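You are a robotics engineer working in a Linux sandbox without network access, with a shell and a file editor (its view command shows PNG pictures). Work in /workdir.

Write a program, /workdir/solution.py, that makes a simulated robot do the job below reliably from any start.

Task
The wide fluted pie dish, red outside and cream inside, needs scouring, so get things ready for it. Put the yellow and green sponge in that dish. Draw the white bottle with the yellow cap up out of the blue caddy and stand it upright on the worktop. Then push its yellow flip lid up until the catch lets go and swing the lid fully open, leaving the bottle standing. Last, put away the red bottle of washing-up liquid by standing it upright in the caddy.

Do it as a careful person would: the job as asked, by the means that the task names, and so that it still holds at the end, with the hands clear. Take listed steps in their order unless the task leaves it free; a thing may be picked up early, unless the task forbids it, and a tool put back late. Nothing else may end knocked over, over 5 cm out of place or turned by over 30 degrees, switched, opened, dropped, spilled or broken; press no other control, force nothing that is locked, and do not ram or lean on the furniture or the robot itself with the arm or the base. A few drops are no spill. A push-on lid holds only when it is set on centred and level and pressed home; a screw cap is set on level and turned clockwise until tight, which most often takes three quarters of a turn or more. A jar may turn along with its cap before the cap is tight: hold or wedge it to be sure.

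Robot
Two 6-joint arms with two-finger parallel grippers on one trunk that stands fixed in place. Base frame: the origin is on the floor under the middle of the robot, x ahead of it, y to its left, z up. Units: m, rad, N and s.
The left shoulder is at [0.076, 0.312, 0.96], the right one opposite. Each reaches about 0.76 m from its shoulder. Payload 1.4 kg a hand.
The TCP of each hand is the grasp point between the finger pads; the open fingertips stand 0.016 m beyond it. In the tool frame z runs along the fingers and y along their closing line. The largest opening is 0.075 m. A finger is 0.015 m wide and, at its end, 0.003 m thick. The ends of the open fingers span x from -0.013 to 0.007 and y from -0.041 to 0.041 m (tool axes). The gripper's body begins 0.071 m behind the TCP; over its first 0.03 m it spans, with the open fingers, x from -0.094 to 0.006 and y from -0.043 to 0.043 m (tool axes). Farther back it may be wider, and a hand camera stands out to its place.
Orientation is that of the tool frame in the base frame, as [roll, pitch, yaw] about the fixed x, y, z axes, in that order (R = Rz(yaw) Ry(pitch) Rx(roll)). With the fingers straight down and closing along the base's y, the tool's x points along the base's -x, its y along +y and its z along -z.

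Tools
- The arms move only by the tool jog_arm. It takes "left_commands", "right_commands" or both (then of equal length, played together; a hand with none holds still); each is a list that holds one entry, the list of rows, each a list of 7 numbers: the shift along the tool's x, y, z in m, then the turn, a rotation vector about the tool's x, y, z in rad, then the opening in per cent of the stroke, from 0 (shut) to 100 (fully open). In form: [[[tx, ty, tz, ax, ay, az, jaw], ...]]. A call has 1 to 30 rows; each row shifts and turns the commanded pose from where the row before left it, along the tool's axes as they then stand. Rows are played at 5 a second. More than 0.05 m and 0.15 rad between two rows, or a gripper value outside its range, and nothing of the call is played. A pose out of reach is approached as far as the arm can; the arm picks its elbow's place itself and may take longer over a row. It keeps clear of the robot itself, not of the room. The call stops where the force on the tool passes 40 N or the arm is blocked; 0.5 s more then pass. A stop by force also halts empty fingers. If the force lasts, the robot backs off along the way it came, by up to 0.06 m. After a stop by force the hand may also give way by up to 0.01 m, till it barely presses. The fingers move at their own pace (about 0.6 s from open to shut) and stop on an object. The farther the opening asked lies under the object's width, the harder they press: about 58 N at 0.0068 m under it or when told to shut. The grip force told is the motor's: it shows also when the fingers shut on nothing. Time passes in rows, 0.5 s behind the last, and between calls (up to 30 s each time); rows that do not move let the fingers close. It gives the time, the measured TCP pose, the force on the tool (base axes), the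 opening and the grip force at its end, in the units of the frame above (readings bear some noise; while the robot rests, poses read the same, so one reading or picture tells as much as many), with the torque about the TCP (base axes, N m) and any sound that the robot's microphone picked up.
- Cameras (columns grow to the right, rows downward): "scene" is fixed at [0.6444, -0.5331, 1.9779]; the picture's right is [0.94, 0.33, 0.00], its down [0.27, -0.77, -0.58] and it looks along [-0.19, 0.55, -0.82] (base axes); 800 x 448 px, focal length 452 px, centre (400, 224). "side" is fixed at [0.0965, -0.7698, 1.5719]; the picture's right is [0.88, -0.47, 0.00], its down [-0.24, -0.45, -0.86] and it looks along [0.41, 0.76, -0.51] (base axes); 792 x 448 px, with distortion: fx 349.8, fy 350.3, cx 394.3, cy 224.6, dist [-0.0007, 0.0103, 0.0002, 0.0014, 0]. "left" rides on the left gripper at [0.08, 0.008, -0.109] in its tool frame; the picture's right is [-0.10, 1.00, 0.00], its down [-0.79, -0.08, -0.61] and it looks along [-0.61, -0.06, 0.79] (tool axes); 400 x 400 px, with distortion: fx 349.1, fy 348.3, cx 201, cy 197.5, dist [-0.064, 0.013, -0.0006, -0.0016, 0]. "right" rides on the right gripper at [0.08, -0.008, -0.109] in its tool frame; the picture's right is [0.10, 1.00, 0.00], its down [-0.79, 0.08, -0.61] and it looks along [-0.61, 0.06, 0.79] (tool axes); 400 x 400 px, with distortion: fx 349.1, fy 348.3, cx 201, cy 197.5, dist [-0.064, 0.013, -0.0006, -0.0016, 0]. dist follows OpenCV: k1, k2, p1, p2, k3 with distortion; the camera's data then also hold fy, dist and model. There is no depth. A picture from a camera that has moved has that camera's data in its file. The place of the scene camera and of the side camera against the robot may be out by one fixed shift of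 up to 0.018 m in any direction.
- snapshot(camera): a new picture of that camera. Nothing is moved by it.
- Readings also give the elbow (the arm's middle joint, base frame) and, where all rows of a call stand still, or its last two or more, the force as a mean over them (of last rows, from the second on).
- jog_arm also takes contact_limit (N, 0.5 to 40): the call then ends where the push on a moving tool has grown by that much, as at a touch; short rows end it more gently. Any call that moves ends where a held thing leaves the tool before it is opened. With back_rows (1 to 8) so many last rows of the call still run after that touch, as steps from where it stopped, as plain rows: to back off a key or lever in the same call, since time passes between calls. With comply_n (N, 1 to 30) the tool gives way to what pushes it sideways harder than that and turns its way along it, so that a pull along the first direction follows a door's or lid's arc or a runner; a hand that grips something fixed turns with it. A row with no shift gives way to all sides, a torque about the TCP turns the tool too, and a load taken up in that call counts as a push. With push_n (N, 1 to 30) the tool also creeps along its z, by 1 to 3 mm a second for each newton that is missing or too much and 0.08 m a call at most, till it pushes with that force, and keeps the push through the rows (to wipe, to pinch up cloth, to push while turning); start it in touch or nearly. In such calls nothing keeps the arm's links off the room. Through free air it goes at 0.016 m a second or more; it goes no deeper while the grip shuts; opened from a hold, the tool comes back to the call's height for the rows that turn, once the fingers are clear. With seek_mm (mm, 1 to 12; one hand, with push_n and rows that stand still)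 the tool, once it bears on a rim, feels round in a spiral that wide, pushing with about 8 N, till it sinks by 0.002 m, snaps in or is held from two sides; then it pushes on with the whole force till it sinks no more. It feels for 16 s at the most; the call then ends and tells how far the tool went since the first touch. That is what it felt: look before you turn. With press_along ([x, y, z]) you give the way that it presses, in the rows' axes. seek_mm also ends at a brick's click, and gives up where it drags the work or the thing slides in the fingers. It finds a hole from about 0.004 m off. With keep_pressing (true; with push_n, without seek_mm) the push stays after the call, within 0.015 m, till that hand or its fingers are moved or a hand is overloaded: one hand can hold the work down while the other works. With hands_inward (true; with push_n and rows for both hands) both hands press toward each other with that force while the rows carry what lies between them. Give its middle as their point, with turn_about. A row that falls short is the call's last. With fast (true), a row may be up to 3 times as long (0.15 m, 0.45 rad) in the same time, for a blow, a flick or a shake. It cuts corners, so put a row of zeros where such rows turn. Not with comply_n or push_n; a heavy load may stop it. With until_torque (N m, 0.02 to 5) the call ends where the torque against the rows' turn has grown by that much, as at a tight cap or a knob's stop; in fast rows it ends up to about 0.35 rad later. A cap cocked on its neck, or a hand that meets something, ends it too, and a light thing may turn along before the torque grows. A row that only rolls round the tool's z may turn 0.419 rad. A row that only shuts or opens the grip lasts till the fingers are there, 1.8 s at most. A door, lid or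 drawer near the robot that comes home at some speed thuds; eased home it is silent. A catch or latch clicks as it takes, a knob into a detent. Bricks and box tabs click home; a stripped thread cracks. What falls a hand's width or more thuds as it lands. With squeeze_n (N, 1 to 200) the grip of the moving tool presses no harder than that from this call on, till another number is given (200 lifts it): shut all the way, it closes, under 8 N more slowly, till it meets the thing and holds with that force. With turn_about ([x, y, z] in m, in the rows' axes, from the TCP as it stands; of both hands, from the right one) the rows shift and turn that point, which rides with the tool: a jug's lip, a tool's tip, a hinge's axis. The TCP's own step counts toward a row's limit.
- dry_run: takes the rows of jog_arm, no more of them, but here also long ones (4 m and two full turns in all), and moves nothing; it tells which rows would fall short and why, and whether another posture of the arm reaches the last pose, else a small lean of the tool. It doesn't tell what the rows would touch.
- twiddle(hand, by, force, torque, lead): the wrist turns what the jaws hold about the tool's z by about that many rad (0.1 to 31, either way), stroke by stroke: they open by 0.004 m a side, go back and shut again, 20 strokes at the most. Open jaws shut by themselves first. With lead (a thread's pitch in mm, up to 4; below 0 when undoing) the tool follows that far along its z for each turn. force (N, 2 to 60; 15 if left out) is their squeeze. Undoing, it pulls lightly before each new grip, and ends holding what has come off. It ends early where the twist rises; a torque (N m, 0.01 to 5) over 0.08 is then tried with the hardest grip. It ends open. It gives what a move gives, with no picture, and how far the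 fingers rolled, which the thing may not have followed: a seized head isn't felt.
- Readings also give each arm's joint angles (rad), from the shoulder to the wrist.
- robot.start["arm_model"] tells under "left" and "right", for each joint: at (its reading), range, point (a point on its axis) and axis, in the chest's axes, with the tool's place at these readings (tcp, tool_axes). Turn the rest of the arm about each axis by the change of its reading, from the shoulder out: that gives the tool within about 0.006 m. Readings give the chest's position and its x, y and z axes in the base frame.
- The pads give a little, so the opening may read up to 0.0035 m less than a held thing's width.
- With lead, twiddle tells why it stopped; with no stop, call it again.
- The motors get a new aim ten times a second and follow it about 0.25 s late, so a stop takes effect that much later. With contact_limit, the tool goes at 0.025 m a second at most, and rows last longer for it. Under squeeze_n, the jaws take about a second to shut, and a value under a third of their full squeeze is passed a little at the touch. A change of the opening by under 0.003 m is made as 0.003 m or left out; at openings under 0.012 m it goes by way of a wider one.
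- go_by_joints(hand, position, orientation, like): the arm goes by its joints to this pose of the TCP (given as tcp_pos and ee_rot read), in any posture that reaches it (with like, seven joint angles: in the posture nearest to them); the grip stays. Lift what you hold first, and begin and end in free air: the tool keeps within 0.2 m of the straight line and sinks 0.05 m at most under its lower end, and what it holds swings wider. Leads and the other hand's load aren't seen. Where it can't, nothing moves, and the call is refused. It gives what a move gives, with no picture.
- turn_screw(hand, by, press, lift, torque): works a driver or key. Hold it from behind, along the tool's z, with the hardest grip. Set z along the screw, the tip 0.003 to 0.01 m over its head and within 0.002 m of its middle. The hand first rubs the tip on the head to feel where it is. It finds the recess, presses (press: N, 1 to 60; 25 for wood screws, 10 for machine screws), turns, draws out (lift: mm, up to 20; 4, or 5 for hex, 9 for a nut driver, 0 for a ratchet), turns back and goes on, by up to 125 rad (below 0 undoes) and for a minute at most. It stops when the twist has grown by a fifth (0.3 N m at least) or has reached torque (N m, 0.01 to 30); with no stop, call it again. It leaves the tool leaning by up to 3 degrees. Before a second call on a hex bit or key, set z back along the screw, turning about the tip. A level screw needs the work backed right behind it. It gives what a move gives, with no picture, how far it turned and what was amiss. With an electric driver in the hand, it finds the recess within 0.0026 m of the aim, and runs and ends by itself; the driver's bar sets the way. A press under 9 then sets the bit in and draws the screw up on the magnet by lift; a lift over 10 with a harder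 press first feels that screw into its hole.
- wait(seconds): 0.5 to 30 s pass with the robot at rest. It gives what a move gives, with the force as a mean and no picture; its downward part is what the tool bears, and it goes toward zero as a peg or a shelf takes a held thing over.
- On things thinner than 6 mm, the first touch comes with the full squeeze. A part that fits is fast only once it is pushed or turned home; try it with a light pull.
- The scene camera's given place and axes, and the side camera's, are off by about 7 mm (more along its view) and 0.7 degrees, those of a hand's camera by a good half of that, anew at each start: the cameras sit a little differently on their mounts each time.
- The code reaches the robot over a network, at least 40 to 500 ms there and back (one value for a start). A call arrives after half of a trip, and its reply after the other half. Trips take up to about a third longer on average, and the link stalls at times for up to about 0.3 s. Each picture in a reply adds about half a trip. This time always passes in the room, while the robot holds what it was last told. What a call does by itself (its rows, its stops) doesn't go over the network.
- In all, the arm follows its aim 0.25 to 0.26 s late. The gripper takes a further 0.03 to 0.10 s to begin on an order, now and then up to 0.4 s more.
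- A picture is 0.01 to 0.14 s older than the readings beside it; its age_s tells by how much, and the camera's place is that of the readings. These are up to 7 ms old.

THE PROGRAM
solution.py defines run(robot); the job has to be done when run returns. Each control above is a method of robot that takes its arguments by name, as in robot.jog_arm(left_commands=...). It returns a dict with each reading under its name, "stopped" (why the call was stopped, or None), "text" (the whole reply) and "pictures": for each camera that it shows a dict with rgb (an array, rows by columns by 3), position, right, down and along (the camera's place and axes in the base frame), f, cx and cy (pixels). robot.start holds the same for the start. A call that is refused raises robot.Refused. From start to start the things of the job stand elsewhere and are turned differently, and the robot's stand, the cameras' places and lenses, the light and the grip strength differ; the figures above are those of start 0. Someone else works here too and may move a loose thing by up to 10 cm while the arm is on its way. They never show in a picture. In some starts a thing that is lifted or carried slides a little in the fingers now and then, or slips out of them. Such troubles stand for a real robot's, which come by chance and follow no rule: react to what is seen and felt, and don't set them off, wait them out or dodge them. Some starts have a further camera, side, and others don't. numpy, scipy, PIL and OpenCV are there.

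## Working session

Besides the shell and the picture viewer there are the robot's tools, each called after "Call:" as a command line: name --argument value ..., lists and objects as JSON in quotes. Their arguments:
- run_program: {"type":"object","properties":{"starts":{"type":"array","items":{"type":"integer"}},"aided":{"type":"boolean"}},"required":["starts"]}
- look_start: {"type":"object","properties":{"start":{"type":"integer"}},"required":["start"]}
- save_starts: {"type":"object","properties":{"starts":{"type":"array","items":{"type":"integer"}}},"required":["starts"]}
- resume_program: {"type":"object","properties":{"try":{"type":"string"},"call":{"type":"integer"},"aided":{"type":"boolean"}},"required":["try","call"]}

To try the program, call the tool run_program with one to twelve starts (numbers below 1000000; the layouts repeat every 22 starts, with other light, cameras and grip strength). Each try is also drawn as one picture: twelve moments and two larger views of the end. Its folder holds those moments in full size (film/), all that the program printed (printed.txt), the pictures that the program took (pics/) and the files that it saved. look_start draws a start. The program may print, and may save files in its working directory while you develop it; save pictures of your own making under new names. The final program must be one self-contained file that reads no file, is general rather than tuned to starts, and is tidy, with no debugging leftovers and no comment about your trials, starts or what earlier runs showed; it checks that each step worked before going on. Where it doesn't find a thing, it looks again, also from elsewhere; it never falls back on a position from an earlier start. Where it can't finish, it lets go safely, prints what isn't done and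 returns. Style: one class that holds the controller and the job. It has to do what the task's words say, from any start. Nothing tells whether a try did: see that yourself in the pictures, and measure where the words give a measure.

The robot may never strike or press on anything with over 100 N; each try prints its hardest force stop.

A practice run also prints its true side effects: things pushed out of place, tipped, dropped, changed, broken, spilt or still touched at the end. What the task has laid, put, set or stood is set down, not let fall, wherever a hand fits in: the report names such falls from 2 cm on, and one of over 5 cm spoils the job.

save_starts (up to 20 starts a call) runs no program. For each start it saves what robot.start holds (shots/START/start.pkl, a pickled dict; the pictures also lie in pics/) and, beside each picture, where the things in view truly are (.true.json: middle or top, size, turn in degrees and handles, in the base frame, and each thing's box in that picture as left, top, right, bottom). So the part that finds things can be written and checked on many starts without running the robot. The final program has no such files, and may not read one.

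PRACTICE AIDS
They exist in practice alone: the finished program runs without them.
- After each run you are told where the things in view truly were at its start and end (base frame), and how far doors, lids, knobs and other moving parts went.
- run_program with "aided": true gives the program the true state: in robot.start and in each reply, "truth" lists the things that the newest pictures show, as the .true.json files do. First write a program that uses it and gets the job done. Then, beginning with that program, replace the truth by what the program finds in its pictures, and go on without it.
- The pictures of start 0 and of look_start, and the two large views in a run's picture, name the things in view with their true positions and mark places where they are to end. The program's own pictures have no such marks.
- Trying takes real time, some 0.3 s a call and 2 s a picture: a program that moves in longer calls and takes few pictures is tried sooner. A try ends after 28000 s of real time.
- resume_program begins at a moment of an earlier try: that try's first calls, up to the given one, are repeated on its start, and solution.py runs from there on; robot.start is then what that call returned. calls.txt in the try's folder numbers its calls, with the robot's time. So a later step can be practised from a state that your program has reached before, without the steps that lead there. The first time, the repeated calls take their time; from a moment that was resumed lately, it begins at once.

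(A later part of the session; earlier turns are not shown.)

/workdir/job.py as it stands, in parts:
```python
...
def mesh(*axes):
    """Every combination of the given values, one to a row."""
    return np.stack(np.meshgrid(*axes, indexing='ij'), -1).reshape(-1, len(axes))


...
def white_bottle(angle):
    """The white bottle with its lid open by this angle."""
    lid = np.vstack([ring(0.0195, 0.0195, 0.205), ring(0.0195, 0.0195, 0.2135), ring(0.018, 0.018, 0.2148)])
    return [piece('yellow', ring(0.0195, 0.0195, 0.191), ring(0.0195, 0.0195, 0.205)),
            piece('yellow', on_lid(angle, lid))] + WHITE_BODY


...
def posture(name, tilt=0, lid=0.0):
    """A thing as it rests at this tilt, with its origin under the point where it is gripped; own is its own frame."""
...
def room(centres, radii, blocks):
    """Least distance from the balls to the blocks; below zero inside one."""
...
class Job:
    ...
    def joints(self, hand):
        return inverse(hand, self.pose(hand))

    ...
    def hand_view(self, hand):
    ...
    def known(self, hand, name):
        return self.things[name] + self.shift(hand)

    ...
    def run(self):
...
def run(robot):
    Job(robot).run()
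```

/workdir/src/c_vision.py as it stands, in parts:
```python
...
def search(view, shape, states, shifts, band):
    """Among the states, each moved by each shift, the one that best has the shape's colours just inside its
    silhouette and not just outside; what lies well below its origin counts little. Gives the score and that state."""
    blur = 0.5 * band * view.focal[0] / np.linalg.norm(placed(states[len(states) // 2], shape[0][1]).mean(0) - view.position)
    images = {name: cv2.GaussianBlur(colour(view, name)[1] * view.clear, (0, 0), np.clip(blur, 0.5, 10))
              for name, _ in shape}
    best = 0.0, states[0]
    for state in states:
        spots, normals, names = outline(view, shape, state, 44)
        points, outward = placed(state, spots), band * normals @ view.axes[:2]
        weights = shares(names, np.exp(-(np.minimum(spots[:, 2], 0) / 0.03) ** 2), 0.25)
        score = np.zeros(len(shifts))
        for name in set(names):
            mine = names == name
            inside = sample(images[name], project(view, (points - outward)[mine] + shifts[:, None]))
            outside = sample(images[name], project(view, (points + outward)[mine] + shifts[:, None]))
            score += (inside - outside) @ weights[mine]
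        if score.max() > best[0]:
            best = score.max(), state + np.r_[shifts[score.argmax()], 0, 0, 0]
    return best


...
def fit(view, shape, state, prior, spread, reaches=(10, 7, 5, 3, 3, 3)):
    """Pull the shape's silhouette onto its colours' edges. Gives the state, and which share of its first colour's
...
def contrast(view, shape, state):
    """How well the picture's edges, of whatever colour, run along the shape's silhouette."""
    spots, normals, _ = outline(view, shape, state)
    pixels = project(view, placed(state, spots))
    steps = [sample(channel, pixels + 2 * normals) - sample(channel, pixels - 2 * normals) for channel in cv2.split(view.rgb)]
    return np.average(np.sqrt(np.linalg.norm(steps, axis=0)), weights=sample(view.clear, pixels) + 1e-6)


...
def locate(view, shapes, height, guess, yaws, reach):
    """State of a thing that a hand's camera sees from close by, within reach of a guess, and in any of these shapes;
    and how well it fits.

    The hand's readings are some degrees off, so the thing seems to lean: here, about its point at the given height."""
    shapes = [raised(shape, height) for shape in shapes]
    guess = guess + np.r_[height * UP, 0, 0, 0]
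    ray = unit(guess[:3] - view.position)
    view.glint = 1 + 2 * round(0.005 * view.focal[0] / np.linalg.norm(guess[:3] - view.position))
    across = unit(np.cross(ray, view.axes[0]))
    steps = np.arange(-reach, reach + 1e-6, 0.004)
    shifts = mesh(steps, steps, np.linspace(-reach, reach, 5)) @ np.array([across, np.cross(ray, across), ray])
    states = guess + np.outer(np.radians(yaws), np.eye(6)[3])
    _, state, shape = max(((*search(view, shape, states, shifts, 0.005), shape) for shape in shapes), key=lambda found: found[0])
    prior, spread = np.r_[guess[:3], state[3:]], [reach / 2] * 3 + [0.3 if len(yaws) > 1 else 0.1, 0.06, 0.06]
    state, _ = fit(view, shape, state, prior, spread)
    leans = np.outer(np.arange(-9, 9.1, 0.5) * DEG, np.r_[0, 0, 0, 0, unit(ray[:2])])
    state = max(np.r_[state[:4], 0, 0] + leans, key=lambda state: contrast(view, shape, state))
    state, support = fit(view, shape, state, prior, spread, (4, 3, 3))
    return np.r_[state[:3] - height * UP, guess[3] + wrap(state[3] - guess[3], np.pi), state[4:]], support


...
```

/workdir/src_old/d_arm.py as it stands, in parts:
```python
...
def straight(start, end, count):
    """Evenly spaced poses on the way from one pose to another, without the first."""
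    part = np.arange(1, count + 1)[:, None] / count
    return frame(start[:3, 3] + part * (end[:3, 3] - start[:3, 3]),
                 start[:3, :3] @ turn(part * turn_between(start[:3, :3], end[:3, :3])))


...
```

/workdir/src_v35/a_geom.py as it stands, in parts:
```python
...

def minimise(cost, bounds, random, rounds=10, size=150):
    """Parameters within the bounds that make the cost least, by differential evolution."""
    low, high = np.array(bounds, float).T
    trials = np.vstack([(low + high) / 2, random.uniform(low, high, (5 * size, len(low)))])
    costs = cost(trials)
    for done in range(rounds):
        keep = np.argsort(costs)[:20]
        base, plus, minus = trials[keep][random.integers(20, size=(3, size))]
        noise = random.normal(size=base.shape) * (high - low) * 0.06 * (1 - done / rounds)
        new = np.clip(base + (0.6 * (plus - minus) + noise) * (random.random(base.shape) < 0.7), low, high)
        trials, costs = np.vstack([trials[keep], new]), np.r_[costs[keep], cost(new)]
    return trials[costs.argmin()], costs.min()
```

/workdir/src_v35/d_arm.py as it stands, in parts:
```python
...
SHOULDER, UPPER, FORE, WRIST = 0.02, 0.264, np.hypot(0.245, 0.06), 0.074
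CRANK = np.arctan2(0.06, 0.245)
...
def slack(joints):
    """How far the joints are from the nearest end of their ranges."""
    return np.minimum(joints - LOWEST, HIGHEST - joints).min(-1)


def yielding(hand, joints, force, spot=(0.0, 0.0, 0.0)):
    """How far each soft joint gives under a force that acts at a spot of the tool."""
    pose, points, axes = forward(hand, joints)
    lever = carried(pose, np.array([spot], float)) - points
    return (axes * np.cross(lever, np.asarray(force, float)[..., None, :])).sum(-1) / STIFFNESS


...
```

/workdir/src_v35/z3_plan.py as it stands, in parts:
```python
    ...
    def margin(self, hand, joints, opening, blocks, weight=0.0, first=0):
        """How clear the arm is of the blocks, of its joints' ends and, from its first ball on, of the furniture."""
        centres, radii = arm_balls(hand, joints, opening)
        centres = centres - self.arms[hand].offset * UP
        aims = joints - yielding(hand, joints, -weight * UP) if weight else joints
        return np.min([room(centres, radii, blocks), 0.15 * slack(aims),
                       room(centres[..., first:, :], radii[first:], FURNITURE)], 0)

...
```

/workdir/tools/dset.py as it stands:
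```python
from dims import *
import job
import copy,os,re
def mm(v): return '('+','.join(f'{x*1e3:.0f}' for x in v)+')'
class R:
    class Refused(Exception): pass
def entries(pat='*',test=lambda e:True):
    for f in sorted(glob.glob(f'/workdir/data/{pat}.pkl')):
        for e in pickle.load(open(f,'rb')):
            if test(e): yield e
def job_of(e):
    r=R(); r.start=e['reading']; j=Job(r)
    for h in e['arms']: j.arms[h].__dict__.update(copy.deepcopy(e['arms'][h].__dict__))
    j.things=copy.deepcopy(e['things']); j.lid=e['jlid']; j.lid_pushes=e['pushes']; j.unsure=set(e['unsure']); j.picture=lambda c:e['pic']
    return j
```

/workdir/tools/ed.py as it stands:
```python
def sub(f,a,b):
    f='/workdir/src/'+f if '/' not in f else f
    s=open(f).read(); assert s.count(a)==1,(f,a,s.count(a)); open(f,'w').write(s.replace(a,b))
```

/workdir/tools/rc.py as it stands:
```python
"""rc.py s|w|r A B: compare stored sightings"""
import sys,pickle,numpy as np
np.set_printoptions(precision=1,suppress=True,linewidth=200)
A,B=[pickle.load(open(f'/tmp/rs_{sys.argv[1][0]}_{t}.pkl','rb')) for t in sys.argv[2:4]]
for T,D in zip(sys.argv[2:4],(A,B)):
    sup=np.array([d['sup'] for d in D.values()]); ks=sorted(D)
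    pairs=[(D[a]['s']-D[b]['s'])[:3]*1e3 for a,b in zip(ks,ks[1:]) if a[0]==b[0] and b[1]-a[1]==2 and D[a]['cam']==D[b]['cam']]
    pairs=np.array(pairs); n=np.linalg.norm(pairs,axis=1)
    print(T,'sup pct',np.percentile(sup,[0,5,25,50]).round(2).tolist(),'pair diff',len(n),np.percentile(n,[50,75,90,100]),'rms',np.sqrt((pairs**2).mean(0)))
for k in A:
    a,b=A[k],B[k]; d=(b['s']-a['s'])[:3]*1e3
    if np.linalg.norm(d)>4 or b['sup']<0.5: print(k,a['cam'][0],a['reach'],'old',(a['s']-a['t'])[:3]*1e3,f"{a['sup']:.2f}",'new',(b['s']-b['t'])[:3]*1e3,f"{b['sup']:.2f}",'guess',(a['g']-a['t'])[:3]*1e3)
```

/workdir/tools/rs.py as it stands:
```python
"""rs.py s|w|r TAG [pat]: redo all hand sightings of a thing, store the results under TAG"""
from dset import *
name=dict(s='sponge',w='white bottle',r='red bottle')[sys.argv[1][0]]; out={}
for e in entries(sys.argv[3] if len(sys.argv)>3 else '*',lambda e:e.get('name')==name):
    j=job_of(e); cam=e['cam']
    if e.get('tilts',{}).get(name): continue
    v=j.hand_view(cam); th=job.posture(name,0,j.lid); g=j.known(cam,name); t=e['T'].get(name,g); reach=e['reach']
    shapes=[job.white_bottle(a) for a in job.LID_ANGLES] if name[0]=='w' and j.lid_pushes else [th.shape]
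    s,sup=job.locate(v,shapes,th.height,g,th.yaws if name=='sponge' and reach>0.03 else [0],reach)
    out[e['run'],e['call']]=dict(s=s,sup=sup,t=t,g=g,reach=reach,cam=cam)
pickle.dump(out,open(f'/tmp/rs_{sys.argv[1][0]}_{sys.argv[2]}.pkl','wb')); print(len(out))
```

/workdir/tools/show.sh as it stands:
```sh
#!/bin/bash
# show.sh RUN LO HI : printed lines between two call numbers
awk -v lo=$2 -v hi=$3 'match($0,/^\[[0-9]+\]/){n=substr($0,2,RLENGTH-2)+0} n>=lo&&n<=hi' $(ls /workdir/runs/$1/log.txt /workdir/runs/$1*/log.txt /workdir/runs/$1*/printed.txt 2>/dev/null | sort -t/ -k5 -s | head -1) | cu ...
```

View /workdir/view/p.png

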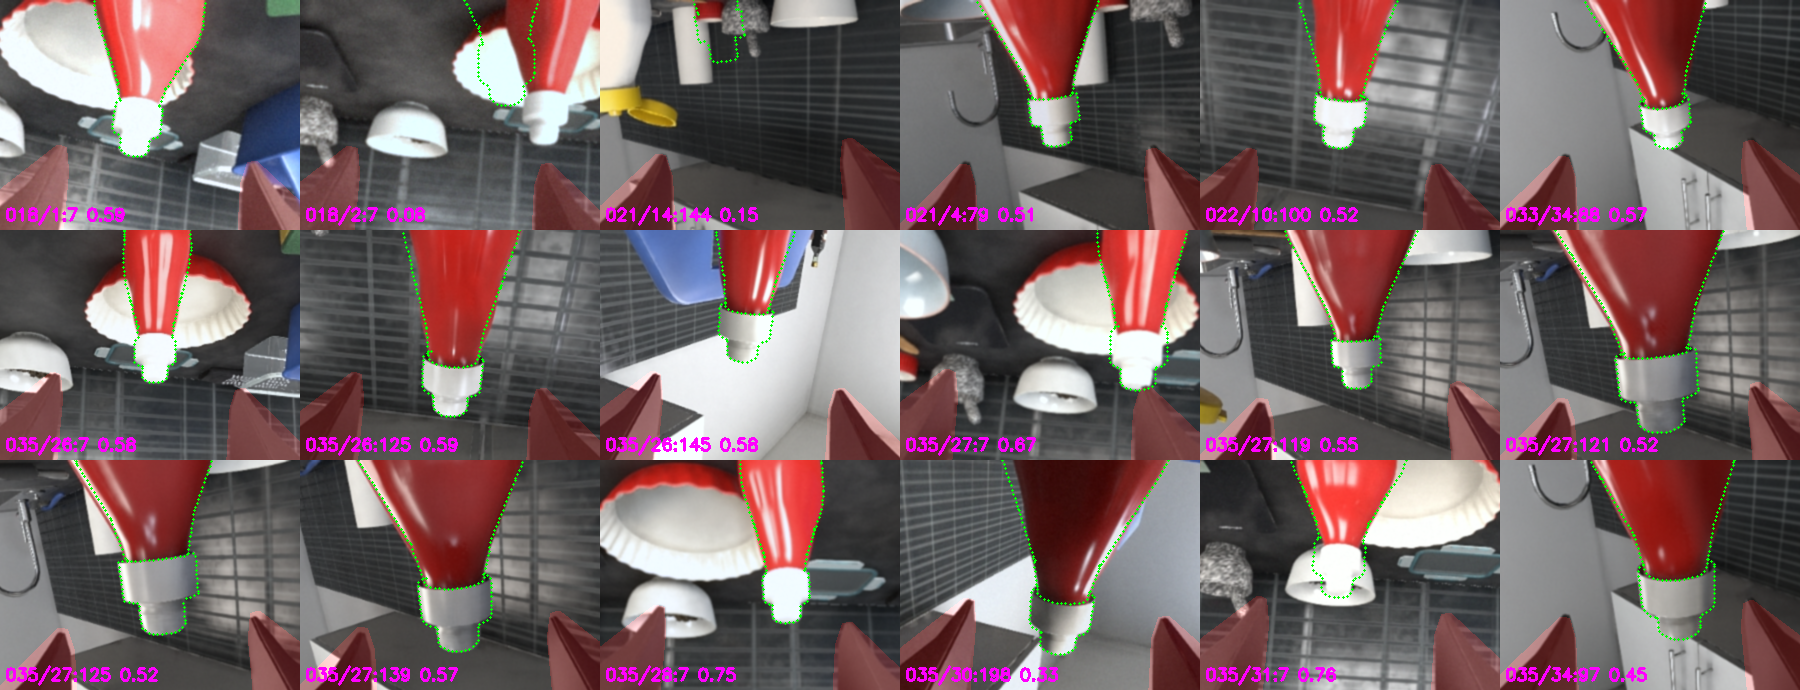

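```bash
cd /workdir && python3 - <<'EOF'
import sys; sys.path.insert(0,'tools')
from ed import sub
sub('c_vision.py','''    shifts = mesh(steps, steps, np.linspace(-reach, reach, 5)) @ np.array([across, np.cross(ray, across), ray])
    states = guess + np.outer(np.radians(yaws), np.eye(6)[3])
    _, state, shape = max(((*search(view, shape, states, shifts, 0.005), shape) for shape in shapes), key=lambda found: found[0])
    prior, spread = np.r_[guess[:3], state[3:]], [reach / 2] * 3 + [0.3 if len(yaws) > 1 else 0.1, 0.06, 0.06]
    state, _ = fit(view, shape, state, prior, spread)
''','''    shifts = mesh(steps, steps) @ np.array([across, np.cross(ray, across)])
    states, fits = guess + np.outer(np.radians(yaws), np.eye(6)[3]), []
    spread = [reach / 2] * 3 + [0.3 if len(yaws) > 1 else 0.1, 0.06, 0.06]
    for depth in np.linspace(-0.8, 0.8, 5) * reach:
        score, state, shape = max(((*search(view, shape, states, shifts + depth * ray, 0.005), shape) for shape in shapes),
                                  key=lambda found: found[0])
        prior = np.r_[guess[:3], state[3:]]
        state, _ = fit(view, shape, state, prior, spread)
        fits.append((score * contrast(view, shape, state), shape, state, prior, score))
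    _, shape, state, prior, score = max(fits, key=lambda one: one[0])
    view.score = score
''')
s=open('tools/rs.py').read().replace("reach=reach,cam=cam)","reach=reach,cam=cam,score=getattr(v,'score',0))")
open('tools/rs.py','w').write(s)
EOF
cd tools; export OMP_NUM_THREADS=1
cp ../job.py /tmp/job_new2.py; cd ..; mkdir -p /tmp/oldjob; cat src_v35/*.py > /tmp/oldjob/job.py; python3 tools/build.py; cd tools
sed 's#^from dset import \*#import sys; sys.path.insert(0,"/tmp/oldjob"); import job\nfrom dset import *#' rs.py > rs_old.py
(python3 rs_old.py w old; python3 rs_old.py s old) & time python3 rs.py r new3; python3 rc.py r new2 new3 | cut -c1-170
```

```text
378
194
new2 sup pct [0.08, 0.57, 0.71, 0.79] pair diff 72 [2.9 4.3 5.3 9.6] rms [2.5 2.1 1.9]
new3 sup pct [0.06, 0.57, 0.71, 0.79] pair diff 72 [3.1 4.2 5.9 9.8] rms [2.6 2.2 2. ]
('018_start2', 7) r 0.04 old [-46.8 -36.1 -10.4] 0.08 new [-20.2 -49.7 -28.1] 0.06 guess [  0.1 -63.9   0. ]
('021_start14', 144) l 0.06 old [  6.4 123.3 -40.7] 0.15 new [  6.6 122.9 -40.6] 0.15 guess [  0.6 163.6   9. ]
('033_start16', 33) l 0.025 old [-0.4 -1.4 10.7] 0.68 new [ 4.3 -1.7 16.5] 0.69 guess [ 8.5 -7.8 23.4]
('035_start27', 7) r 0.08 old [-26.7  -5.4  19.3] 0.67 new [-0.8 -1.4 12.3] 0.68 guess [ 15.1 -58.1   0. ]
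('035_start30', 198) r 0.025 old [-0.3  0.1 -1.4] 0.33 new [-0.2  0.4 -1.1] 0.34 guess [-1.6 -0.2 -1.4]
('035_start31', 7) r 0.08 old [-50.1   5.1   8.9] 0.76 new [-1.   5.5 -9.7] 0.90 guess [-14.3  11.9   0. ]
('035_start34', 97) l 0.025 old [-0.7  1.1 17.8] 0.45 new [-0.8  1.3 17.6] 0.46 guess [ 10.5 -22.4  36.4]
real	5m47.566s
user	5m17.612s
sys	0m8.836s
```

```bash
cd /workdir/tools; export OMP_NUM_THREADS=1; cat > /tmp/prof.py <<'EOF'
import sys; sys.path.insert(0,'/workdir/tools')
from dset import *
import cProfile,pstats
name='white bottle'
es=list(entries('035_start30',lambda e:e.get('name')==name and e['pushes']))[:2]
def f():
  for e in es:
    j=job_of(e); cam=e['cam']; v=j.hand_view(cam); th=job.posture(name,0,j.lid); g=j.known(cam,name)
    job.locate(v,[job.white_bottle(a) for a in job.LID_ANGLES],th.height,g,[0],e['reach'])
cProfile.run('f()','/tmp/p.out'); pstats.Stats('/tmp/p.out').sort_stats('cumtime').print_stats(14)
EOF
python3 /tmp/prof.py | tail -22 | cut -c1-150
```

```text
         695763 function calls (671499 primitive calls) in 5.816 seconds

   Ordered by: cumulative time
   List reduced from 289 to 14 due to restriction <14>

   ncalls  tottime  percall  cumtime  percall filename:lineno(function)
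        1    0.000    0.000    5.816    5.816 {built-in method builtins.exec}
        1    0.001    0.001    5.816    5.816 <string>:1(<module>)
        1    0.001    0.001    5.815    5.815 /tmp/prof.py:6(f)
        2    0.001    0.001    5.774    2.887 /workdir/job.py:472(locate)
41802/19532    0.012    0.000    4.422    0.000 {built-in method builtins.max}
      170    0.004    0.000    3.727    0.022 /workdir/job.py:487(<genexpr>)
      160    0.226    0.001    3.722    0.023 /workdir/job.py:356(search)
      310    0.769    0.002    2.139    0.007 /workdir/job.py:322(outline)
      962    1.786    0.002    1.786    0.002 {GaussianBlur}
       12    0.032    0.003    1.254    0.105 /workdir/job.py:396(fit)
       84    0.010    0.000    0.786    0.009 /workdir/job.py:421(contrast)
       74    0.001    0.000    0.690    0.009 /workdir/job.py:495(<lambda>)
    71314    0.643    0.000    0.643    0.000 {method 'reduce' of 'numpy.ufunc' objects}
    55524    0.044    0.000    0.579    0.000 {method 'sum' of 'numpy.ndarray' objects}
```

```bash
cd /workdir && python3 - <<'EOF'
import sys; sys.path.insert(0,'tools')
from ed import sub
s=open('src/c_vision.py').read()
a=s.index("    shifts = mesh(steps, steps) @ np.array([across"); b=s.index("    leans = np.outer(")
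s=s[:a]+'''    layers = [mesh(steps, steps, [depth]) @ np.array([across, np.cross(ray, across), ray])
              for depth in np.linspace(-0.8, 0.8, 5) * reach]
    states = guess + np.outer(np.radians(yaws), np.eye(6)[3])
    _, state, shape = best((*search(view, shape, states, np.vstack(layers), 0.005), shape) for shape in shapes)
    prior, spread = np.r_[guess[:3], state[3:]], [reach / 2] * 3 + [0.3 if len(yaws) > 1 else 0.1, 0.06, 0.06]
    starts = [search(view, shape, prior[None], layer, 0.005) for layer in layers]
    fits = [(score, fit(view, shape, start, prior, spread)[0]) for score, start in starts]
    _, state, view.score = best((score * contrast(view, shape, state), state, score) for score, state in fits)
'''+s[b:]
open('src/c_vision.py','w').write(s)
sub('c_vision.py',"    best = 0.0, states[0]\n","    found = [(0.0, states[0])]\n")
sub('c_vision.py','''        if score.max() > best[0]:
            best = score.max(), state + np.r_[shifts[score.argmax()], 0, 0, 0]
    return best
''','''        found.append((score.max(), state + np.r_[shifts[score.argmax()], 0, 0, 0]))
    return best(found)
''')
sub('a_geom.py','''def minimise(''','''def best(entries):
    """The entry that begins with the highest score."""
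    return max(entries, key=lambda entry: entry[0])


def minimise(''')
EOF
sleep 100; python3 tools/build.py; cd tools; export OMP_NUM_THREADS=1; ls /tmp/rs_*; (python3 rs.py s new; python3 rs.py r new4) > /tmp/a.txt 2>&1 & (timeout 450 python3 rs.py w new); 
```

```text
/tmp/rs_r_new.pkl
/tmp/rs_r_new2.pkl
/tmp/rs_r_new3.pkl
/tmp/rs_r_old.pkl
/tmp/rs_s_old.pkl
/tmp/rs_w_old.pkl
```

```bash
cd /workdir && grep -v TRUE runs/035_start29/log.txt | grep -B7 -A3 'no room' | grep -v 'travel>swing\|>settle' | cut -c1-230 | head -70; echo ======; grep -v TRUE runs/035_start34/log.txt | grep -B12 -A3 'Trouble' | cut -c1-200
```

```text
[93] 185.7 R pick_up>close_in>line p=(529,-241,1124) hp=18,2 e=(-0,1,2) 0.4d aim=(2,0,5) w=0.0 gap=74.6
[94] 187.4 R jaws (0, 200) gap=27.8 force=54.0 e=(1,0,3)
[95] 188.3 R pick_up>line p=(530,-242,1144) hp=19,3 e=(1,-1,-3) 0.9d aim=(-4,2,65) w=5.0 gap=27.8
[96] 189.3 R pick_up>line p=(530,-242,1173) hp=19,1 e=(1,-0,7) 0.9d aim=(-7,1,62) w=5.7 gap=27.8
  follow off 3 offset (18,2,2)
[97] survey 3 unsure ['red bottle'] w(0.434,-0.120,0.923,-73)(1,3) r(0.514,-0.243,0.923,-90)(1,3) c(0.603,0.303,0.923,-90)(3,12) d(0.711,-0.070,0.923,-90)(6,1) s(0.695,-0.069,0.931,-162)(3,4)
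  replan (('red bottle', 'right', 'caddy'),) [ 1.697  0.207  0.     0.     0.11  -0.066  0.175  0.     0.763] margin -24 cost 10.62
Trouble: there is no room to set the red bottle down
[99] 192.5 L jaws (0.075,) gap=74.9 force=0.0 e=(0,0,0)
[101] 194.6 R recover>line p=(529,-241,1189) hp=19,2 e=(-0,1,3) 0.6d aim=(-4,0,57) w=5.6 gap=27.8
  follow off 1 offset (18,2,2)
[102] survey 1 unsure ['red bottle'] w(0.434,-0.120,0.923,-73)(1,3) r(0.511,-0.243,0.923,-90)(-0,3) c(0.603,0.303,0.923,-90)(3,12) d(0.711,-0.070,0.923,-90)(6,1) s(0.695,-0.069,0.931,-162)(3,4)
  replan (('red bottle', 'right', 'caddy'),) [ 1.675 -0.121  0.     0.     0.11  -0.066  0.175  0.     0.763] margin -24 cost 10.75
Trouble: there is no room to set the red bottle down
[104] 197.9 L jaws (0.075,) gap=74.9 force=0.1 e=(-0,0,-0)
[106] 199.9 R recover>line p=(527,-241,1212) hp=19,1 e=(-2,1,6) 0.9d aim=(-3,-0,52) w=5.6 gap=27.8
--
[147] 270.0 R pick_up>close_in>line p=(569,-257,1127) hp=14,2 e=(-0,-0,3) 0.5d aim=(3,1,3) w=0.0 gap=74.9
[148] 271.6 R jaws (0, 200) gap=27.2 force=53.8 e=(1,-0,3)
[149] 272.7 R pick_up>line p=(571,-257,1143) hp=14,3 e=(1,-0,-7) 1.2d aim=(-5,1,70) w=5.0 gap=27.2
[150] 273.6 R pick_up>line p=(569,-258,1173) hp=14,1 e=(-0,-1,3) 0.9d aim=(-7,2,67) w=5.3 gap=27.2
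  follow off 6 offset (20,1,6)
[151] survey 6 unsure ['red bottle'] w(0.434,-0.120,0.923,-73)(1,3) r(0.551,-0.259,0.923,-97)(3,4) c(0.603,0.303,0.923,-90)(3,12) d(0.711,-0.070,0.923,-90)(6,1) s(0.695,-0.069,0.931,-162)(3,4)
  replan (('red bottle', 'right', 'caddy'),) [ 0.11   0.069  0.     0.     0.11  -0.066  0.175  0.     0.781] margin -26 cost 11.35
Trouble: there is no room to set the red bottle down
[153] 277.0 L jaws (0.075,) gap=74.9 force=0.0 e=(-0,0,0)
[155] 279.0 R recover>line p=(568,-256,1195) hp=14,1 e=(-1,1,5) 0.8d aim=(-3,2,54) w=5.2 gap=27.2
  follow off 4 offset (24,2,6)
[156] survey 4 unsure ['red bottle'] w(0.434,-0.120,0.923,-73)(1,3) r(0.546,-0.258,0.923,-97)(-1,3) c(0.603,0.303,0.923,-90)(3,12) d(0.711,-0.070,0.923,-90)(6,1) s(0.695,-0.069,0.931,-162)(3,4)
  replan (('red bottle', 'right', 'caddy'),) [-0.987  0.23   0.     0.     0.11  -0.066  0.175  0.     0.776] margin -28 cost 12.68
Trouble: there is no room to set the red bottle down
[158] 282.7 L jaws (0.075,) gap=74.9 force=0.0 e=(0,-0,-0)
[160] 284.7 R recover>line p=(569,-256,1212) hp=14,2 e=(-1,0,2) 0.4d aim=(-3,1,54) w=5.2 gap=27.2
======
[91] 218.5 L open_lid>let_go>park>travel>swing p=(276,302,1181) hp=0,30 e=(-4,2,1) 0.2d aim=(-1,-0,2) w=0.0 gap=74.9
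[92] survey 8 unsure [] w(0.452,-0.086,0.923,-57)(-4,-22) r(0.446,-0.299,0.923,-17)(-8,-30) c(0.561,0.220,0.923,-90)(-3,-20) d(0.653,-0.177,0.923,-90)(1,-37) s(0.631,-0.183,0.931,-2)(-4,-33)
Next: stand the red bottle in the caddy
  plan (('red bottle', 'left', 'caddy'),) [-0.98   0.026  0.     0.    -0.002 -0.063  0.     0.     0.184] margin 25 cost 0.83
[93] 226.8 L pick_up>close_in>travel>swing p=(394,-193,1132) hp=-56,2 e=(0,1,-1) 0.6d aim=(-2,-3,-7) w=0.0 gap=74.9
[94] survey 0 unsure [] w(0.452,-0.086,0.923,-57)(-4,-22) r(0.446,-0.299,0.923,-17)(-8,-30) c(0.561,0.220,0.923,-90)(-3,-20) d(0.653,-0.177,0.923,-90)(1,-37) s(0.631,-0.183,0.931,-2)(-4,-33)
[95] sight L red bottle (0.464,-0.291,0.959,-20) reach 0.06 lean [-0.9  2.3] sup 0.72  offset (18,8,35) vs true (10,-22,36) -4
[96] 231.7 L pick_up>close_in>line p=(436,-258,1160) hp=-57,1 e=(-4,-3,3) 0.7d aim=(3,0,-6) w=0.0 gap=74.9
[97] sight L red bottle (0.472,-0.296,0.964,-19) reach 0.025 lean [2.6 1.6] sup 0.56  offset (26,4,35) vs true (18,-27,41) -3
[98] 234.5 L pick_up>close_in>line p=(447,-260,1162) hp=-56,1 e=(-1,-0,1) 0.2d aim=(2,-1,-6) w=0.0 gap=74.9
[99] sight L red bottle (0.472,-0.299,0.966,-26) reach 0.025 lean [-0.3 -3.3] sup 0.72  offset (25,3,35) vs true (18,-30,43) -10
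[99] 234.5 L pick_up>close_in>line p=(447,-260,1162) hp=-56,1 e=(-1,-0,1) 0.2d aim=(2,-1,-6) w=0.0 gap=74.9
Trouble: a pose is out of reach of the left arm
[101] 238.4 R jaws (0.075,) gap=74.6 force=0.1 e=(-0,0,-0)
[102] 239.8 R recover>let_go>park>travel>swing p=(277,-300,1184) hp=-0,29 e=(-3,-0,4) 0.9d aim=(-1,1,2) w=0.0 gap=74.6
[104] 242.4 L jaws (0.075,) gap=74.9 force=0.1 e=(-1,-0,0)
```

```bash
cd /workdir && tools/show.sh 035_start29 84 240 250 | grep 'plan\|Trouble\|Next\|sight\|survey' | cut -c1-250 | grep -v 'survey [0-9] ' ; cd tools; cat /tmp/a.txt; ls /tmp/rs_*
```

```text
Next: stand the red bottle in the caddy
  plan (('red bottle', 'right', 'caddy'),) [ 0.326  0.039  0.     0.     0.11  -0.066  0.175  0.     0.721] margin 17 cost 1.70
[90] sight R red bottle (0.523,-0.245,0.921,-89) reach 0.06 lean [0.1 1.5] sup 0.88  offset (11,-1,-2) vs true (11,2,-2) -2
[92] sight R red bottle (0.527,-0.242,0.925,-90) reach 0.025 lean [0.7 1. ] sup 0.88  offset (15,2,2) vs true (15,5,2) -3
  replan (('red bottle', 'right', 'caddy'),) [ 1.697  0.207  0.     0.     0.11  -0.066  0.175  0.     0.763] margin -24 cost 10.62
Trouble: there is no room to set the red bottle down
  replan (('red bottle', 'right', 'caddy'),) [ 1.675 -0.121  0.     0.     0.11  -0.066  0.175  0.     0.763] margin -24 cost 10.75
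Trouble: there is no room to set the red bottle down
  replan (('red bottle', 'right', 'worktop'),) [ 2.094  0.111  0.     0.     0.548 -0.258  0.     0.     0.227] margin 67 cost 0.02
[117] sight R red bottle (0.564,-0.258,0.924,-96) reach 0.025 lean [0.2 1.3] sup 0.90  offset (16,0,1) vs true (16,3,1) -4
Next: stand the red bottle in the caddy
  plan (('red bottle', 'right', 'worktop'), ('red bottle', 'left', 'caddy')) [ 0.327  0.26   0.     0.     0.44   0.032  0.     0.     0.052 -0.138  0.24   0.     0.     0.    -0.063  0.018  0.    -0.007] margin 33 cost 0.37
[122] sight R red bottle (0.555,-0.260,0.919,-91) reach 0.06 lean [0.2 1.1] sup 0.96  offset (6,-2,-4) vs true (7,1,-4) 1
[124] sight R red bottle (0.552,-0.258,0.918,-90) reach 0.025 lean [0.6 0.1] sup 0.83  offset (4,-1,-5) vs true (4,3,-5) 2
Trouble: the right arm stopped: stopped (right hand): the held thing left the tool; the commanded pose is now the measured one
[137] survey 28 unsure [] w(0.434,-0.120,0.923,-73)(1,3) r(0.549,-0.258,0.923,-93)(0,3) c(0.603,0.303,0.923,-90)(3,12) d(0.711,-0.070,0.923,-90)(6,1) s(0.695,-0.069,0.931,-162)(3,4)
Next: stand the red bottle in the caddy
  plan (('red bottle', 'right', 'caddy'),) [ 0.241  0.037  0.     0.     0.11  -0.066  0.175  0.     0.708] margin 17 cost 1.67
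[140] sight R red bottle (0.574,-0.256,0.928,-93) reach 0.06 lean [ 0.6 -0.4] sup 0.93  offset (23,2,5) vs true (25,5,5) 1
[142] sight R red bottle (0.578,-0.251,0.936,-94) reach 0.025 lean [ 0.6 -0.6] sup 0.83  offset (23,6,13) vs true (29,10,13) 0
[144] sight R red bottle (0.565,-0.256,0.926,-95) reach 0.025 lean [0.5 1.1] sup 0.85  offset (10,2,3) vs true (16,5,3) -1
[146] sight R red bottle (0.568,-0.257,0.929,-97) reach 0.025 lean [0.7 0.3] sup 0.89  offset (13,0,6) vs true (19,4,6) -3
  replan (('red bottle', 'right', 'caddy'),) [ 0.11   0.069  0.     0.     0.11  -0.066  0.175  0.     0.781] margin -26 cost 11.35
Trouble: there is no room to set the red bottle down
  replan (('red bottle', 'right', 'caddy'),) [-0.987  0.23   0.     0.     0.11  -0.066  0.175  0.     0.776] margin -28 cost 12.68
Trouble: there is no room to set the red bottle down
  replan (('red bottle', 'right', 'worktop'),) [ 2.094 -0.108  0.     0.     0.552 -0.26   0.     0.     0.209] margin 65 cost 0.02
[170] sight R red bottle (0.577,-0.259,0.926,-100) reach 0.025 lean [0.3 0.8] sup 0.91  offset (23,2,3) vs true (21,3,3) -1
Next: stand the red bottle in the caddy
  plan (('red bottle', 'right', 'worktop'), ('red bottle', 'left', 'caddy')) [ 0.291  0.262  0.     0.     0.44   0.032  0.     0.    -0.006 -0.174  0.262  0.     0.     0.003 -0.063  0.012  0.    -0.01 ] margin 33 cost 0.36
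[175] sight R red bottle (0.564,-0.261,0.919,-92) reach 0.06 lean [-0.  1.] sup 0.91  offset (8,-2,-4) vs true (8,1,-4) 7
[177] sight R red bottle (0.569,-0.256,0.922,-94) reach 0.025 lean [ 0.1 -1.1] sup 0.92  offset (13,3,-1) vs true (13,6,-1) 5
  replan (('red bottle', 'right', 'worktop'), ('red bottle', 'left', 'caddy')) [ 1.027  0.262  0.     0.     0.44   0.033  0.     0.     0.028 -0.532  0.262  0.     0.    -0.001 -0.063  0.018  0.    -0.004] margin 33 cost 0.36
[189] survey 11 unsure ['red bottle'] w(0.434,-0.120,0.923,-73)(1,3) r(0.424,0.029,0.923,-108)(1,-11) c(0.603,0.303,0.923,-90)(3,12) d(0.711,-0.070,0.923,-90)(6,1) s(0.695,-0.069,0.931,-162)(3,4)
  replan (('red bottle', 'right', 'worktop'), ('red bottle', 'left', 'caddy')) [-1.14   0.141  0.     0.     0.44   0.031  0.     0.    -0.013 -0.155  0.254  0.     0.     0.001 -0.063  0.004  0.    -0.007] margin 33 cost 0.36
[198] sight R red bottle (0.440,0.044,0.923,-108) reach 0.025 lean [-0.3  0.4] sup 0.87  offset (-3,8,0) vs true (11,-2,0) 7
[200] survey 21 unsure [] w(0.434,-0.120,0.923,-73)(1,3) r(0.430,0.053,0.923,-115)(1,7) c(0.603,0.303,0.923,-90)(3,12) d(0.711,-0.070,0.923,-90)(6,1) s(0.695,-0.069,0.931,-162)(3,4)
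Next: stand the red bottle in the caddy
  plan (('red bottle', 'left', 'caddy'),) [-0.224  0.262  0.     0.     0.002 -0.063  0.003  0.    -0.007] margin 33 cost 0.32
[203] sight L red bottle (0.445,0.053,0.907,-114) reach 0.06 lean [-0.2  0.6] sup 0.95  offset (15,-0,-16) vs true (16,7,-16) 1
[205] sight L red bottle (0.448,0.051,0.910,-114) reach 0.025 lean [-0.4  1.4] sup 0.95  offset (18,-3,-13) vs true (19,5,-13) 1
  replan (('red bottle', 'left', 'caddy'),) [ 1.155  0.03   0.     0.    -0.    -0.063  0.001  0.    -0.008] margin 33 cost 0.32
[222] sight L red bottle (0.557,0.303,0.908,-100) reach 0.025 lean [-1.4  1.4] sup 0.98  offset (13,1,-19) vs true (18,1,-19) 2
[224] survey 10 unsure [] w(0.434,-0.120,0.923,-73)(1,3) r(0.542,0.312,0.927,-92)(3,10) c(0.603,0.303,0.923,-90)(3,12) d(0.711,-0.070,0.923,-90)(6,1) s(0.695,-0.069,0.931,-162)(3,4)
96
/tmp/rs_r_new.pkl
/tmp/rs_r_new2.pkl
/tmp/rs_r_new3.pkl
/tmp/rs_r_old.pkl
/tmp/rs_s_new.pkl
/tmp/rs_s_old.pkl
/tmp/rs_w_old.pkl
```

```bash
cd /workdir/tools; cat mock3.py; sleep 60; cat /tmp/a.txt; python3 rc.py s old new | cut -c1-170; ls /tmp/rs_*
```

```text
from dims import *
import job
KEY=dict(white='white bottle',red='red bottle')
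class R:
    class Refused(Exception): pass
class M(Job):
    def __init__(s,i,T=None,verbose=False):
        st,T0=load(i); r=R(); r.start=st; super().__init__(r); s.W={KEY.get(k,k):v.copy() for k,v in (T or T0).items()}; s.rows=0; s.calls=0; s.pics=0; s.tl=0.; s.verbose=verbose; s.worst=[]; s.out=[]
    def calibrate(s,h,p): return True
    def go(s,h,p): pass
    def jog(s,h,rows,**o): s.rows+=len(rows); s.calls+=1
    def play(s,h,goals,force=None):
        goals=np.atleast_2d(goals); a=s.arms[h]
        if slack(goals).min()<-0.02: raise RuntimeError('out of reach')
        s.rows+=len(goals)+1; s.calls+=1; a.goal=goals[-1]; P=forward(h,a.goal)[0]; a.aim=P
        if force is not None and force[2]<-6.9: P=shifted(P,0.05*UP); s.tl=31*DEG
        s.reading[h+'_tcp_pos']=P[:3,3]; s.reading[h+'_ee_rot']=Rotation.from_matrix(P[:3,:3]).as_euler('xyz')
        if a.holds: s.W[a.holds]=state_of(P@np.linalg.inv(a.grip))
    def jaws(s,h,o,squeeze=200): s.reading[h+'_finger_gap']=o; s.calls+=1; s.rows+=3
    def shut_on(s,h,n,w,q): s.unsure.add(n); s.reading[h+'_finger_gap']=w
    def survey(s,at_rest=0):
        s.pics+=1; held={a.holds for a in s.arms.values()}
        for n in s.W:
            s.things[n]=s.W[n].copy()
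            if n not in held: s.unsure.discard(n)
        return 0.0
    def sight(s,*a): s.pics+=1; s.lid=s.tl; return np.zeros(4)
    def swing_lid(s,t): super().swing_lid(t); s.tl=150*DEG
    def swing(s,h,*p,**k):
        a=s.arms[h]; c=np.array([a.goal,*p]); q=np.linspace(c[:-1],c[1:],30)
        if s.things:
            b=s.blocks(h,s.things,a.holds); m=s.margin(h,q,s.gap(h),b,a.model[12]).min()
            if a.holds: m=min(m,s.load_margin(h,s.thing(a.holds),forward(h,q)[0]@np.linalg.inv(a.grip),b).min())
            s.out.append(f"{m*1e3:.0f}")
        super().swing(h,*p,**k)
    def best_plan(s,*a):
        p=super().best_plan(*a); s.out.append('|'+'+'.join(f'{n[0]}{h[0].upper()}{t[0]}' for n,h,t in p.legs)+f'({p.margin*1e3:.0f})'); return p
    def choose(s,rate,b):
        p=super().choose(rate,b)
        if len(b)==3: s.out.append(f'[h{p.choice[0]*1e3:.0f} p{p.choice[1]/DEG:.0f} s{p.choice[2]/DEG:.0f} m{p.margin*1e3:.0f} at {s.things["white bottle"][0]:.2f} yaw {s.things["white bottle"][3]/DEG:.0f}]')
        return p
    def open_lid(s): s.out.append('|lid'); super().open_lid()
def go(i,T=None):
    m=M(i,T); t=time.time()
    job.print=lambda *a:m.out.append('\n     !!'+' '.join(map(str,a))) if a[0] not in('Next:','The job is done.') else 0
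    m.run(); print(i,f'{time.time()-t:.0f}s rows {m.rows} calls {m.calls} pics {m.pics}',*m.out,flush=True)
if __name__=='__main__':
    for i in range(int(sys.argv[1]),int(sys.argv[2])): go(i)
96
194
old sup pct [0.04, 0.53, 0.96, 0.97] pair diff 38 [2.6 3.9 4.9 6.7] rms [1.7 2.5 1.4]
new sup pct [0.0, 0.77, 0.96, 0.97] pair diff 38 [2.6 3.9 4.9 6.7] rms [1.7 2.5 1.4]
('022_start34', 28) r 0.06 old [14.2 23.6  2. ] 0.06 new [-17.6 -10.   14.5] 0.17 guess [  9.5 -43.1 -12.1]
('022_start34', 35) r 0.06 old [14.9 -0.6 89.6] 0.04 new [30.4 16.5 81. ] 0.09 guess [35.   3.3 13.3]
('022_start34', 42) r 0.06 old [ 79.6  12.4 -56.3] 0.04 new [ 25.   12.8 -19. ] 0.03 guess [36.3  5.7 -9.5]
('022_start34', 49) r 0.06 old [27.  -6.5 69.4] 0.06 new [ 14.5  -2.3 -17.7] 0.00 guess [33.9  8.2 -9.5]
('035_start24', 49) r 0.025 old [ 34.4  -5.2 -15.4] 0.80 new [13.8 -1.1 -8. ] 1.00 guess [12.1 -2.6 -2.4]
/tmp/rs_r_new.pkl
/tmp/rs_r_new2.pkl
/tmp/rs_r_new3.pkl
/tmp/rs_r_new4.pkl
/tmp/rs_r_old.pkl
/tmp/rs_s_new.pkl
/tmp/rs_s_old.pkl
/tmp/rs_w_old.pkl
```

```bash
cd /workdir/tools; export OMP_NUM_THREADS=1; python3 rc.py r new3 new4 | cut -c1-170; (python3 rs.py w new > /tmp/a.txt 2>&1 &) ; cd ..; python3 - <<'EOF'
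import sys; sys.path.insert(0,'tools')
from ed import sub
sub('z3_plan.py','''        return np.min([room(centres, radii, blocks), 0.15 * slack(aims),
''','''        return np.min([room(centres, radii, blocks), 0.15 * slack(aims), spare_reach(aims),
''')
sub('d_arm.py','''def yielding(''','''def spare_reach(joints):
    """How much farther the wrist would get with the elbow straight."""
    return (UPPER + FORE) * (1 - np.cos((joints[..., 2] - CRANK) / 2))


def yielding(''')
EOF
sleep 5; python3 tools/build.py; cd tools; timeout 560 python3 mock3.py 0 22 | cut -c1-260
```

```text
new3 sup pct [0.06, 0.57, 0.71, 0.79] pair diff 72 [3.1 4.2 5.9 9.8] rms [2.6 2.2 2. ]
new4 sup pct [0.06, 0.57, 0.71, 0.79] pair diff 72 [3.1 4.2 5.9 9.8] rms [2.6 2.2 2. ]
('018_start2', 7) r 0.04 old [-20.2 -49.7 -28.1] 0.06 new [-20.2 -49.7 -28.1] 0.06 guess [  0.1 -63.9   0. ]
('021_start14', 144) l 0.06 old [  6.6 122.9 -40.6] 0.15 new [  6.6 122.9 -40.6] 0.15 guess [  0.6 163.6   9. ]
('035_start30', 198) r 0.025 old [-0.2  0.4 -1.1] 0.34 new [-0.2  0.4 -1.1] 0.34 guess [-1.6 -0.2 -1.4]
('035_start34', 97) l 0.025 old [-0.8  1.3 17.6] 0.46 new [-0.8  1.3 17.6] 0.46 guess [ 10.5 -22.4  36.4]
0 19s rows 567 calls 66 pics 32 33 33 |sRd(17) 21 27 28 |wLw(18) 58 31 49 |lid [h130 p3 s12 m20 at 0.44 yaw -54] 36 34 38 21 |rRc(25) 51 26 60
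1 18s rows 553 calls 66 pics 32 30 30 |sRd(13) 22 28 15 |wLw(23) 59 31 50 |lid [h130 p2 s13 m27 at 0.44 yaw -63] 43 39 43 23 |rLc(33) 64 34 61
2 41s rows 621 calls 79 pics 39 27 27 |rRw+sRd(23) 66 56 58 |sRd(24) 44 37 21 |wLw(20) 58 31 47 |lid [h130 p2 s14 m31 at 0.44 yaw -61] 43 55 57 27 |rRc(20) 57 24 57
3 38s rows 611 calls 79 pics 39 26 26 |rLw+sRd(21) 61 60 52 |sRd(20) 53 32 20 |wLw(28) 60 31 54 |lid [h130 p3 s14 m34 at 0.44 yaw -81] 41 53 54 24 |rLc(23) 69 23 60
4 38s rows 622 calls 79 pics 39 29 29 |rRw+sRd(23) 61 55 60 |sRd(23) 26 32 21 |wLw(23) 59 31 51 |lid [h130 p4 s13 m30 at 0.44 yaw -72] 30 54 57 26 |rRc(23) 67 13 59
5 38s rows 618 calls 79 pics 39 28 28 |rRw+sRd(23) 68 75 58 |sRd(23) 53 38 20 |wLw(22) 59 31 52 |lid [h130 p3 s14 m34 at 0.44 yaw -68] 42 55 57 23 |rLc(8) 26 23 63
6 14s rows 547 calls 66 pics 32 35 35 |sRd(15) 53 31 21 |wLw(20) 58 31 48 |lid [h130 p2 s13 m31 at 0.44 yaw -62] 43 56 57 26 |rRc(25) 43 16 58
7 16s rows 556 calls 66 pics 32 34 34 |sRd(15) 37 31 20 |wLw(28) 60 31 53 |lid [h130 p3 s14 m34 at 0.44 yaw -81] 36 52 55 23 |rRc(14) 66 17 57
8 59s rows 625 calls 79 pics 39 29 29 |sRd(20) 35 22 35 |rRw+wLw(19) 66 64 55 |wLw(19) 58 31 50 |lid [h130 p2 s14 m29 at 0.44 yaw -63] 40 53 55 25 |rRc(27) 67 19 58
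9 14s rows 547 calls 66 pics 32 34 34 |sRd(23) 54 34 20 |wLw(17) 58 31 53 |lid [h130 p2 s14 m31 at 0.44 yaw -56] 31 54 55 21 |rRc(26) 68 27 60
10 39s rows 650 calls 79 pics 39 29 29 |rRw+sRd(20) 62 52 53 |sRd(21) 44 33 19 |wLw(21) 59 31 52 |lid [h130 p3 s14 m33 at 0.44 yaw -68] 42 55 56 23 |rRc(23) 31 27 58
11 15s rows 565 calls 66 pics 32 35 35 |sRd(14) 18 27 20 |wLw(19) 58 31 48 |lid [h130 p2 s14 m31 at 0.44 yaw -62] 42 54 55 26 |rRc(27) 66 29 57
12 16s rows 542 calls 66 pics 32 32 32 |sRd(23) 52 35 21 |wLw(17) 58 31 49 |lid [h130 p2 s13 m24 at 0.44 yaw -52] 42 26 31 29 |rLc(21) 36 22 51
13 17s rows 548 calls 66 pics 32 33 33 |sRd(14) 52 28 18 |wLw(20) 59 31 48 |lid [h130 p2 s13 m29 at 0.44 yaw -63] 41 56 58 25 |rRc(26) 48 19 57
```

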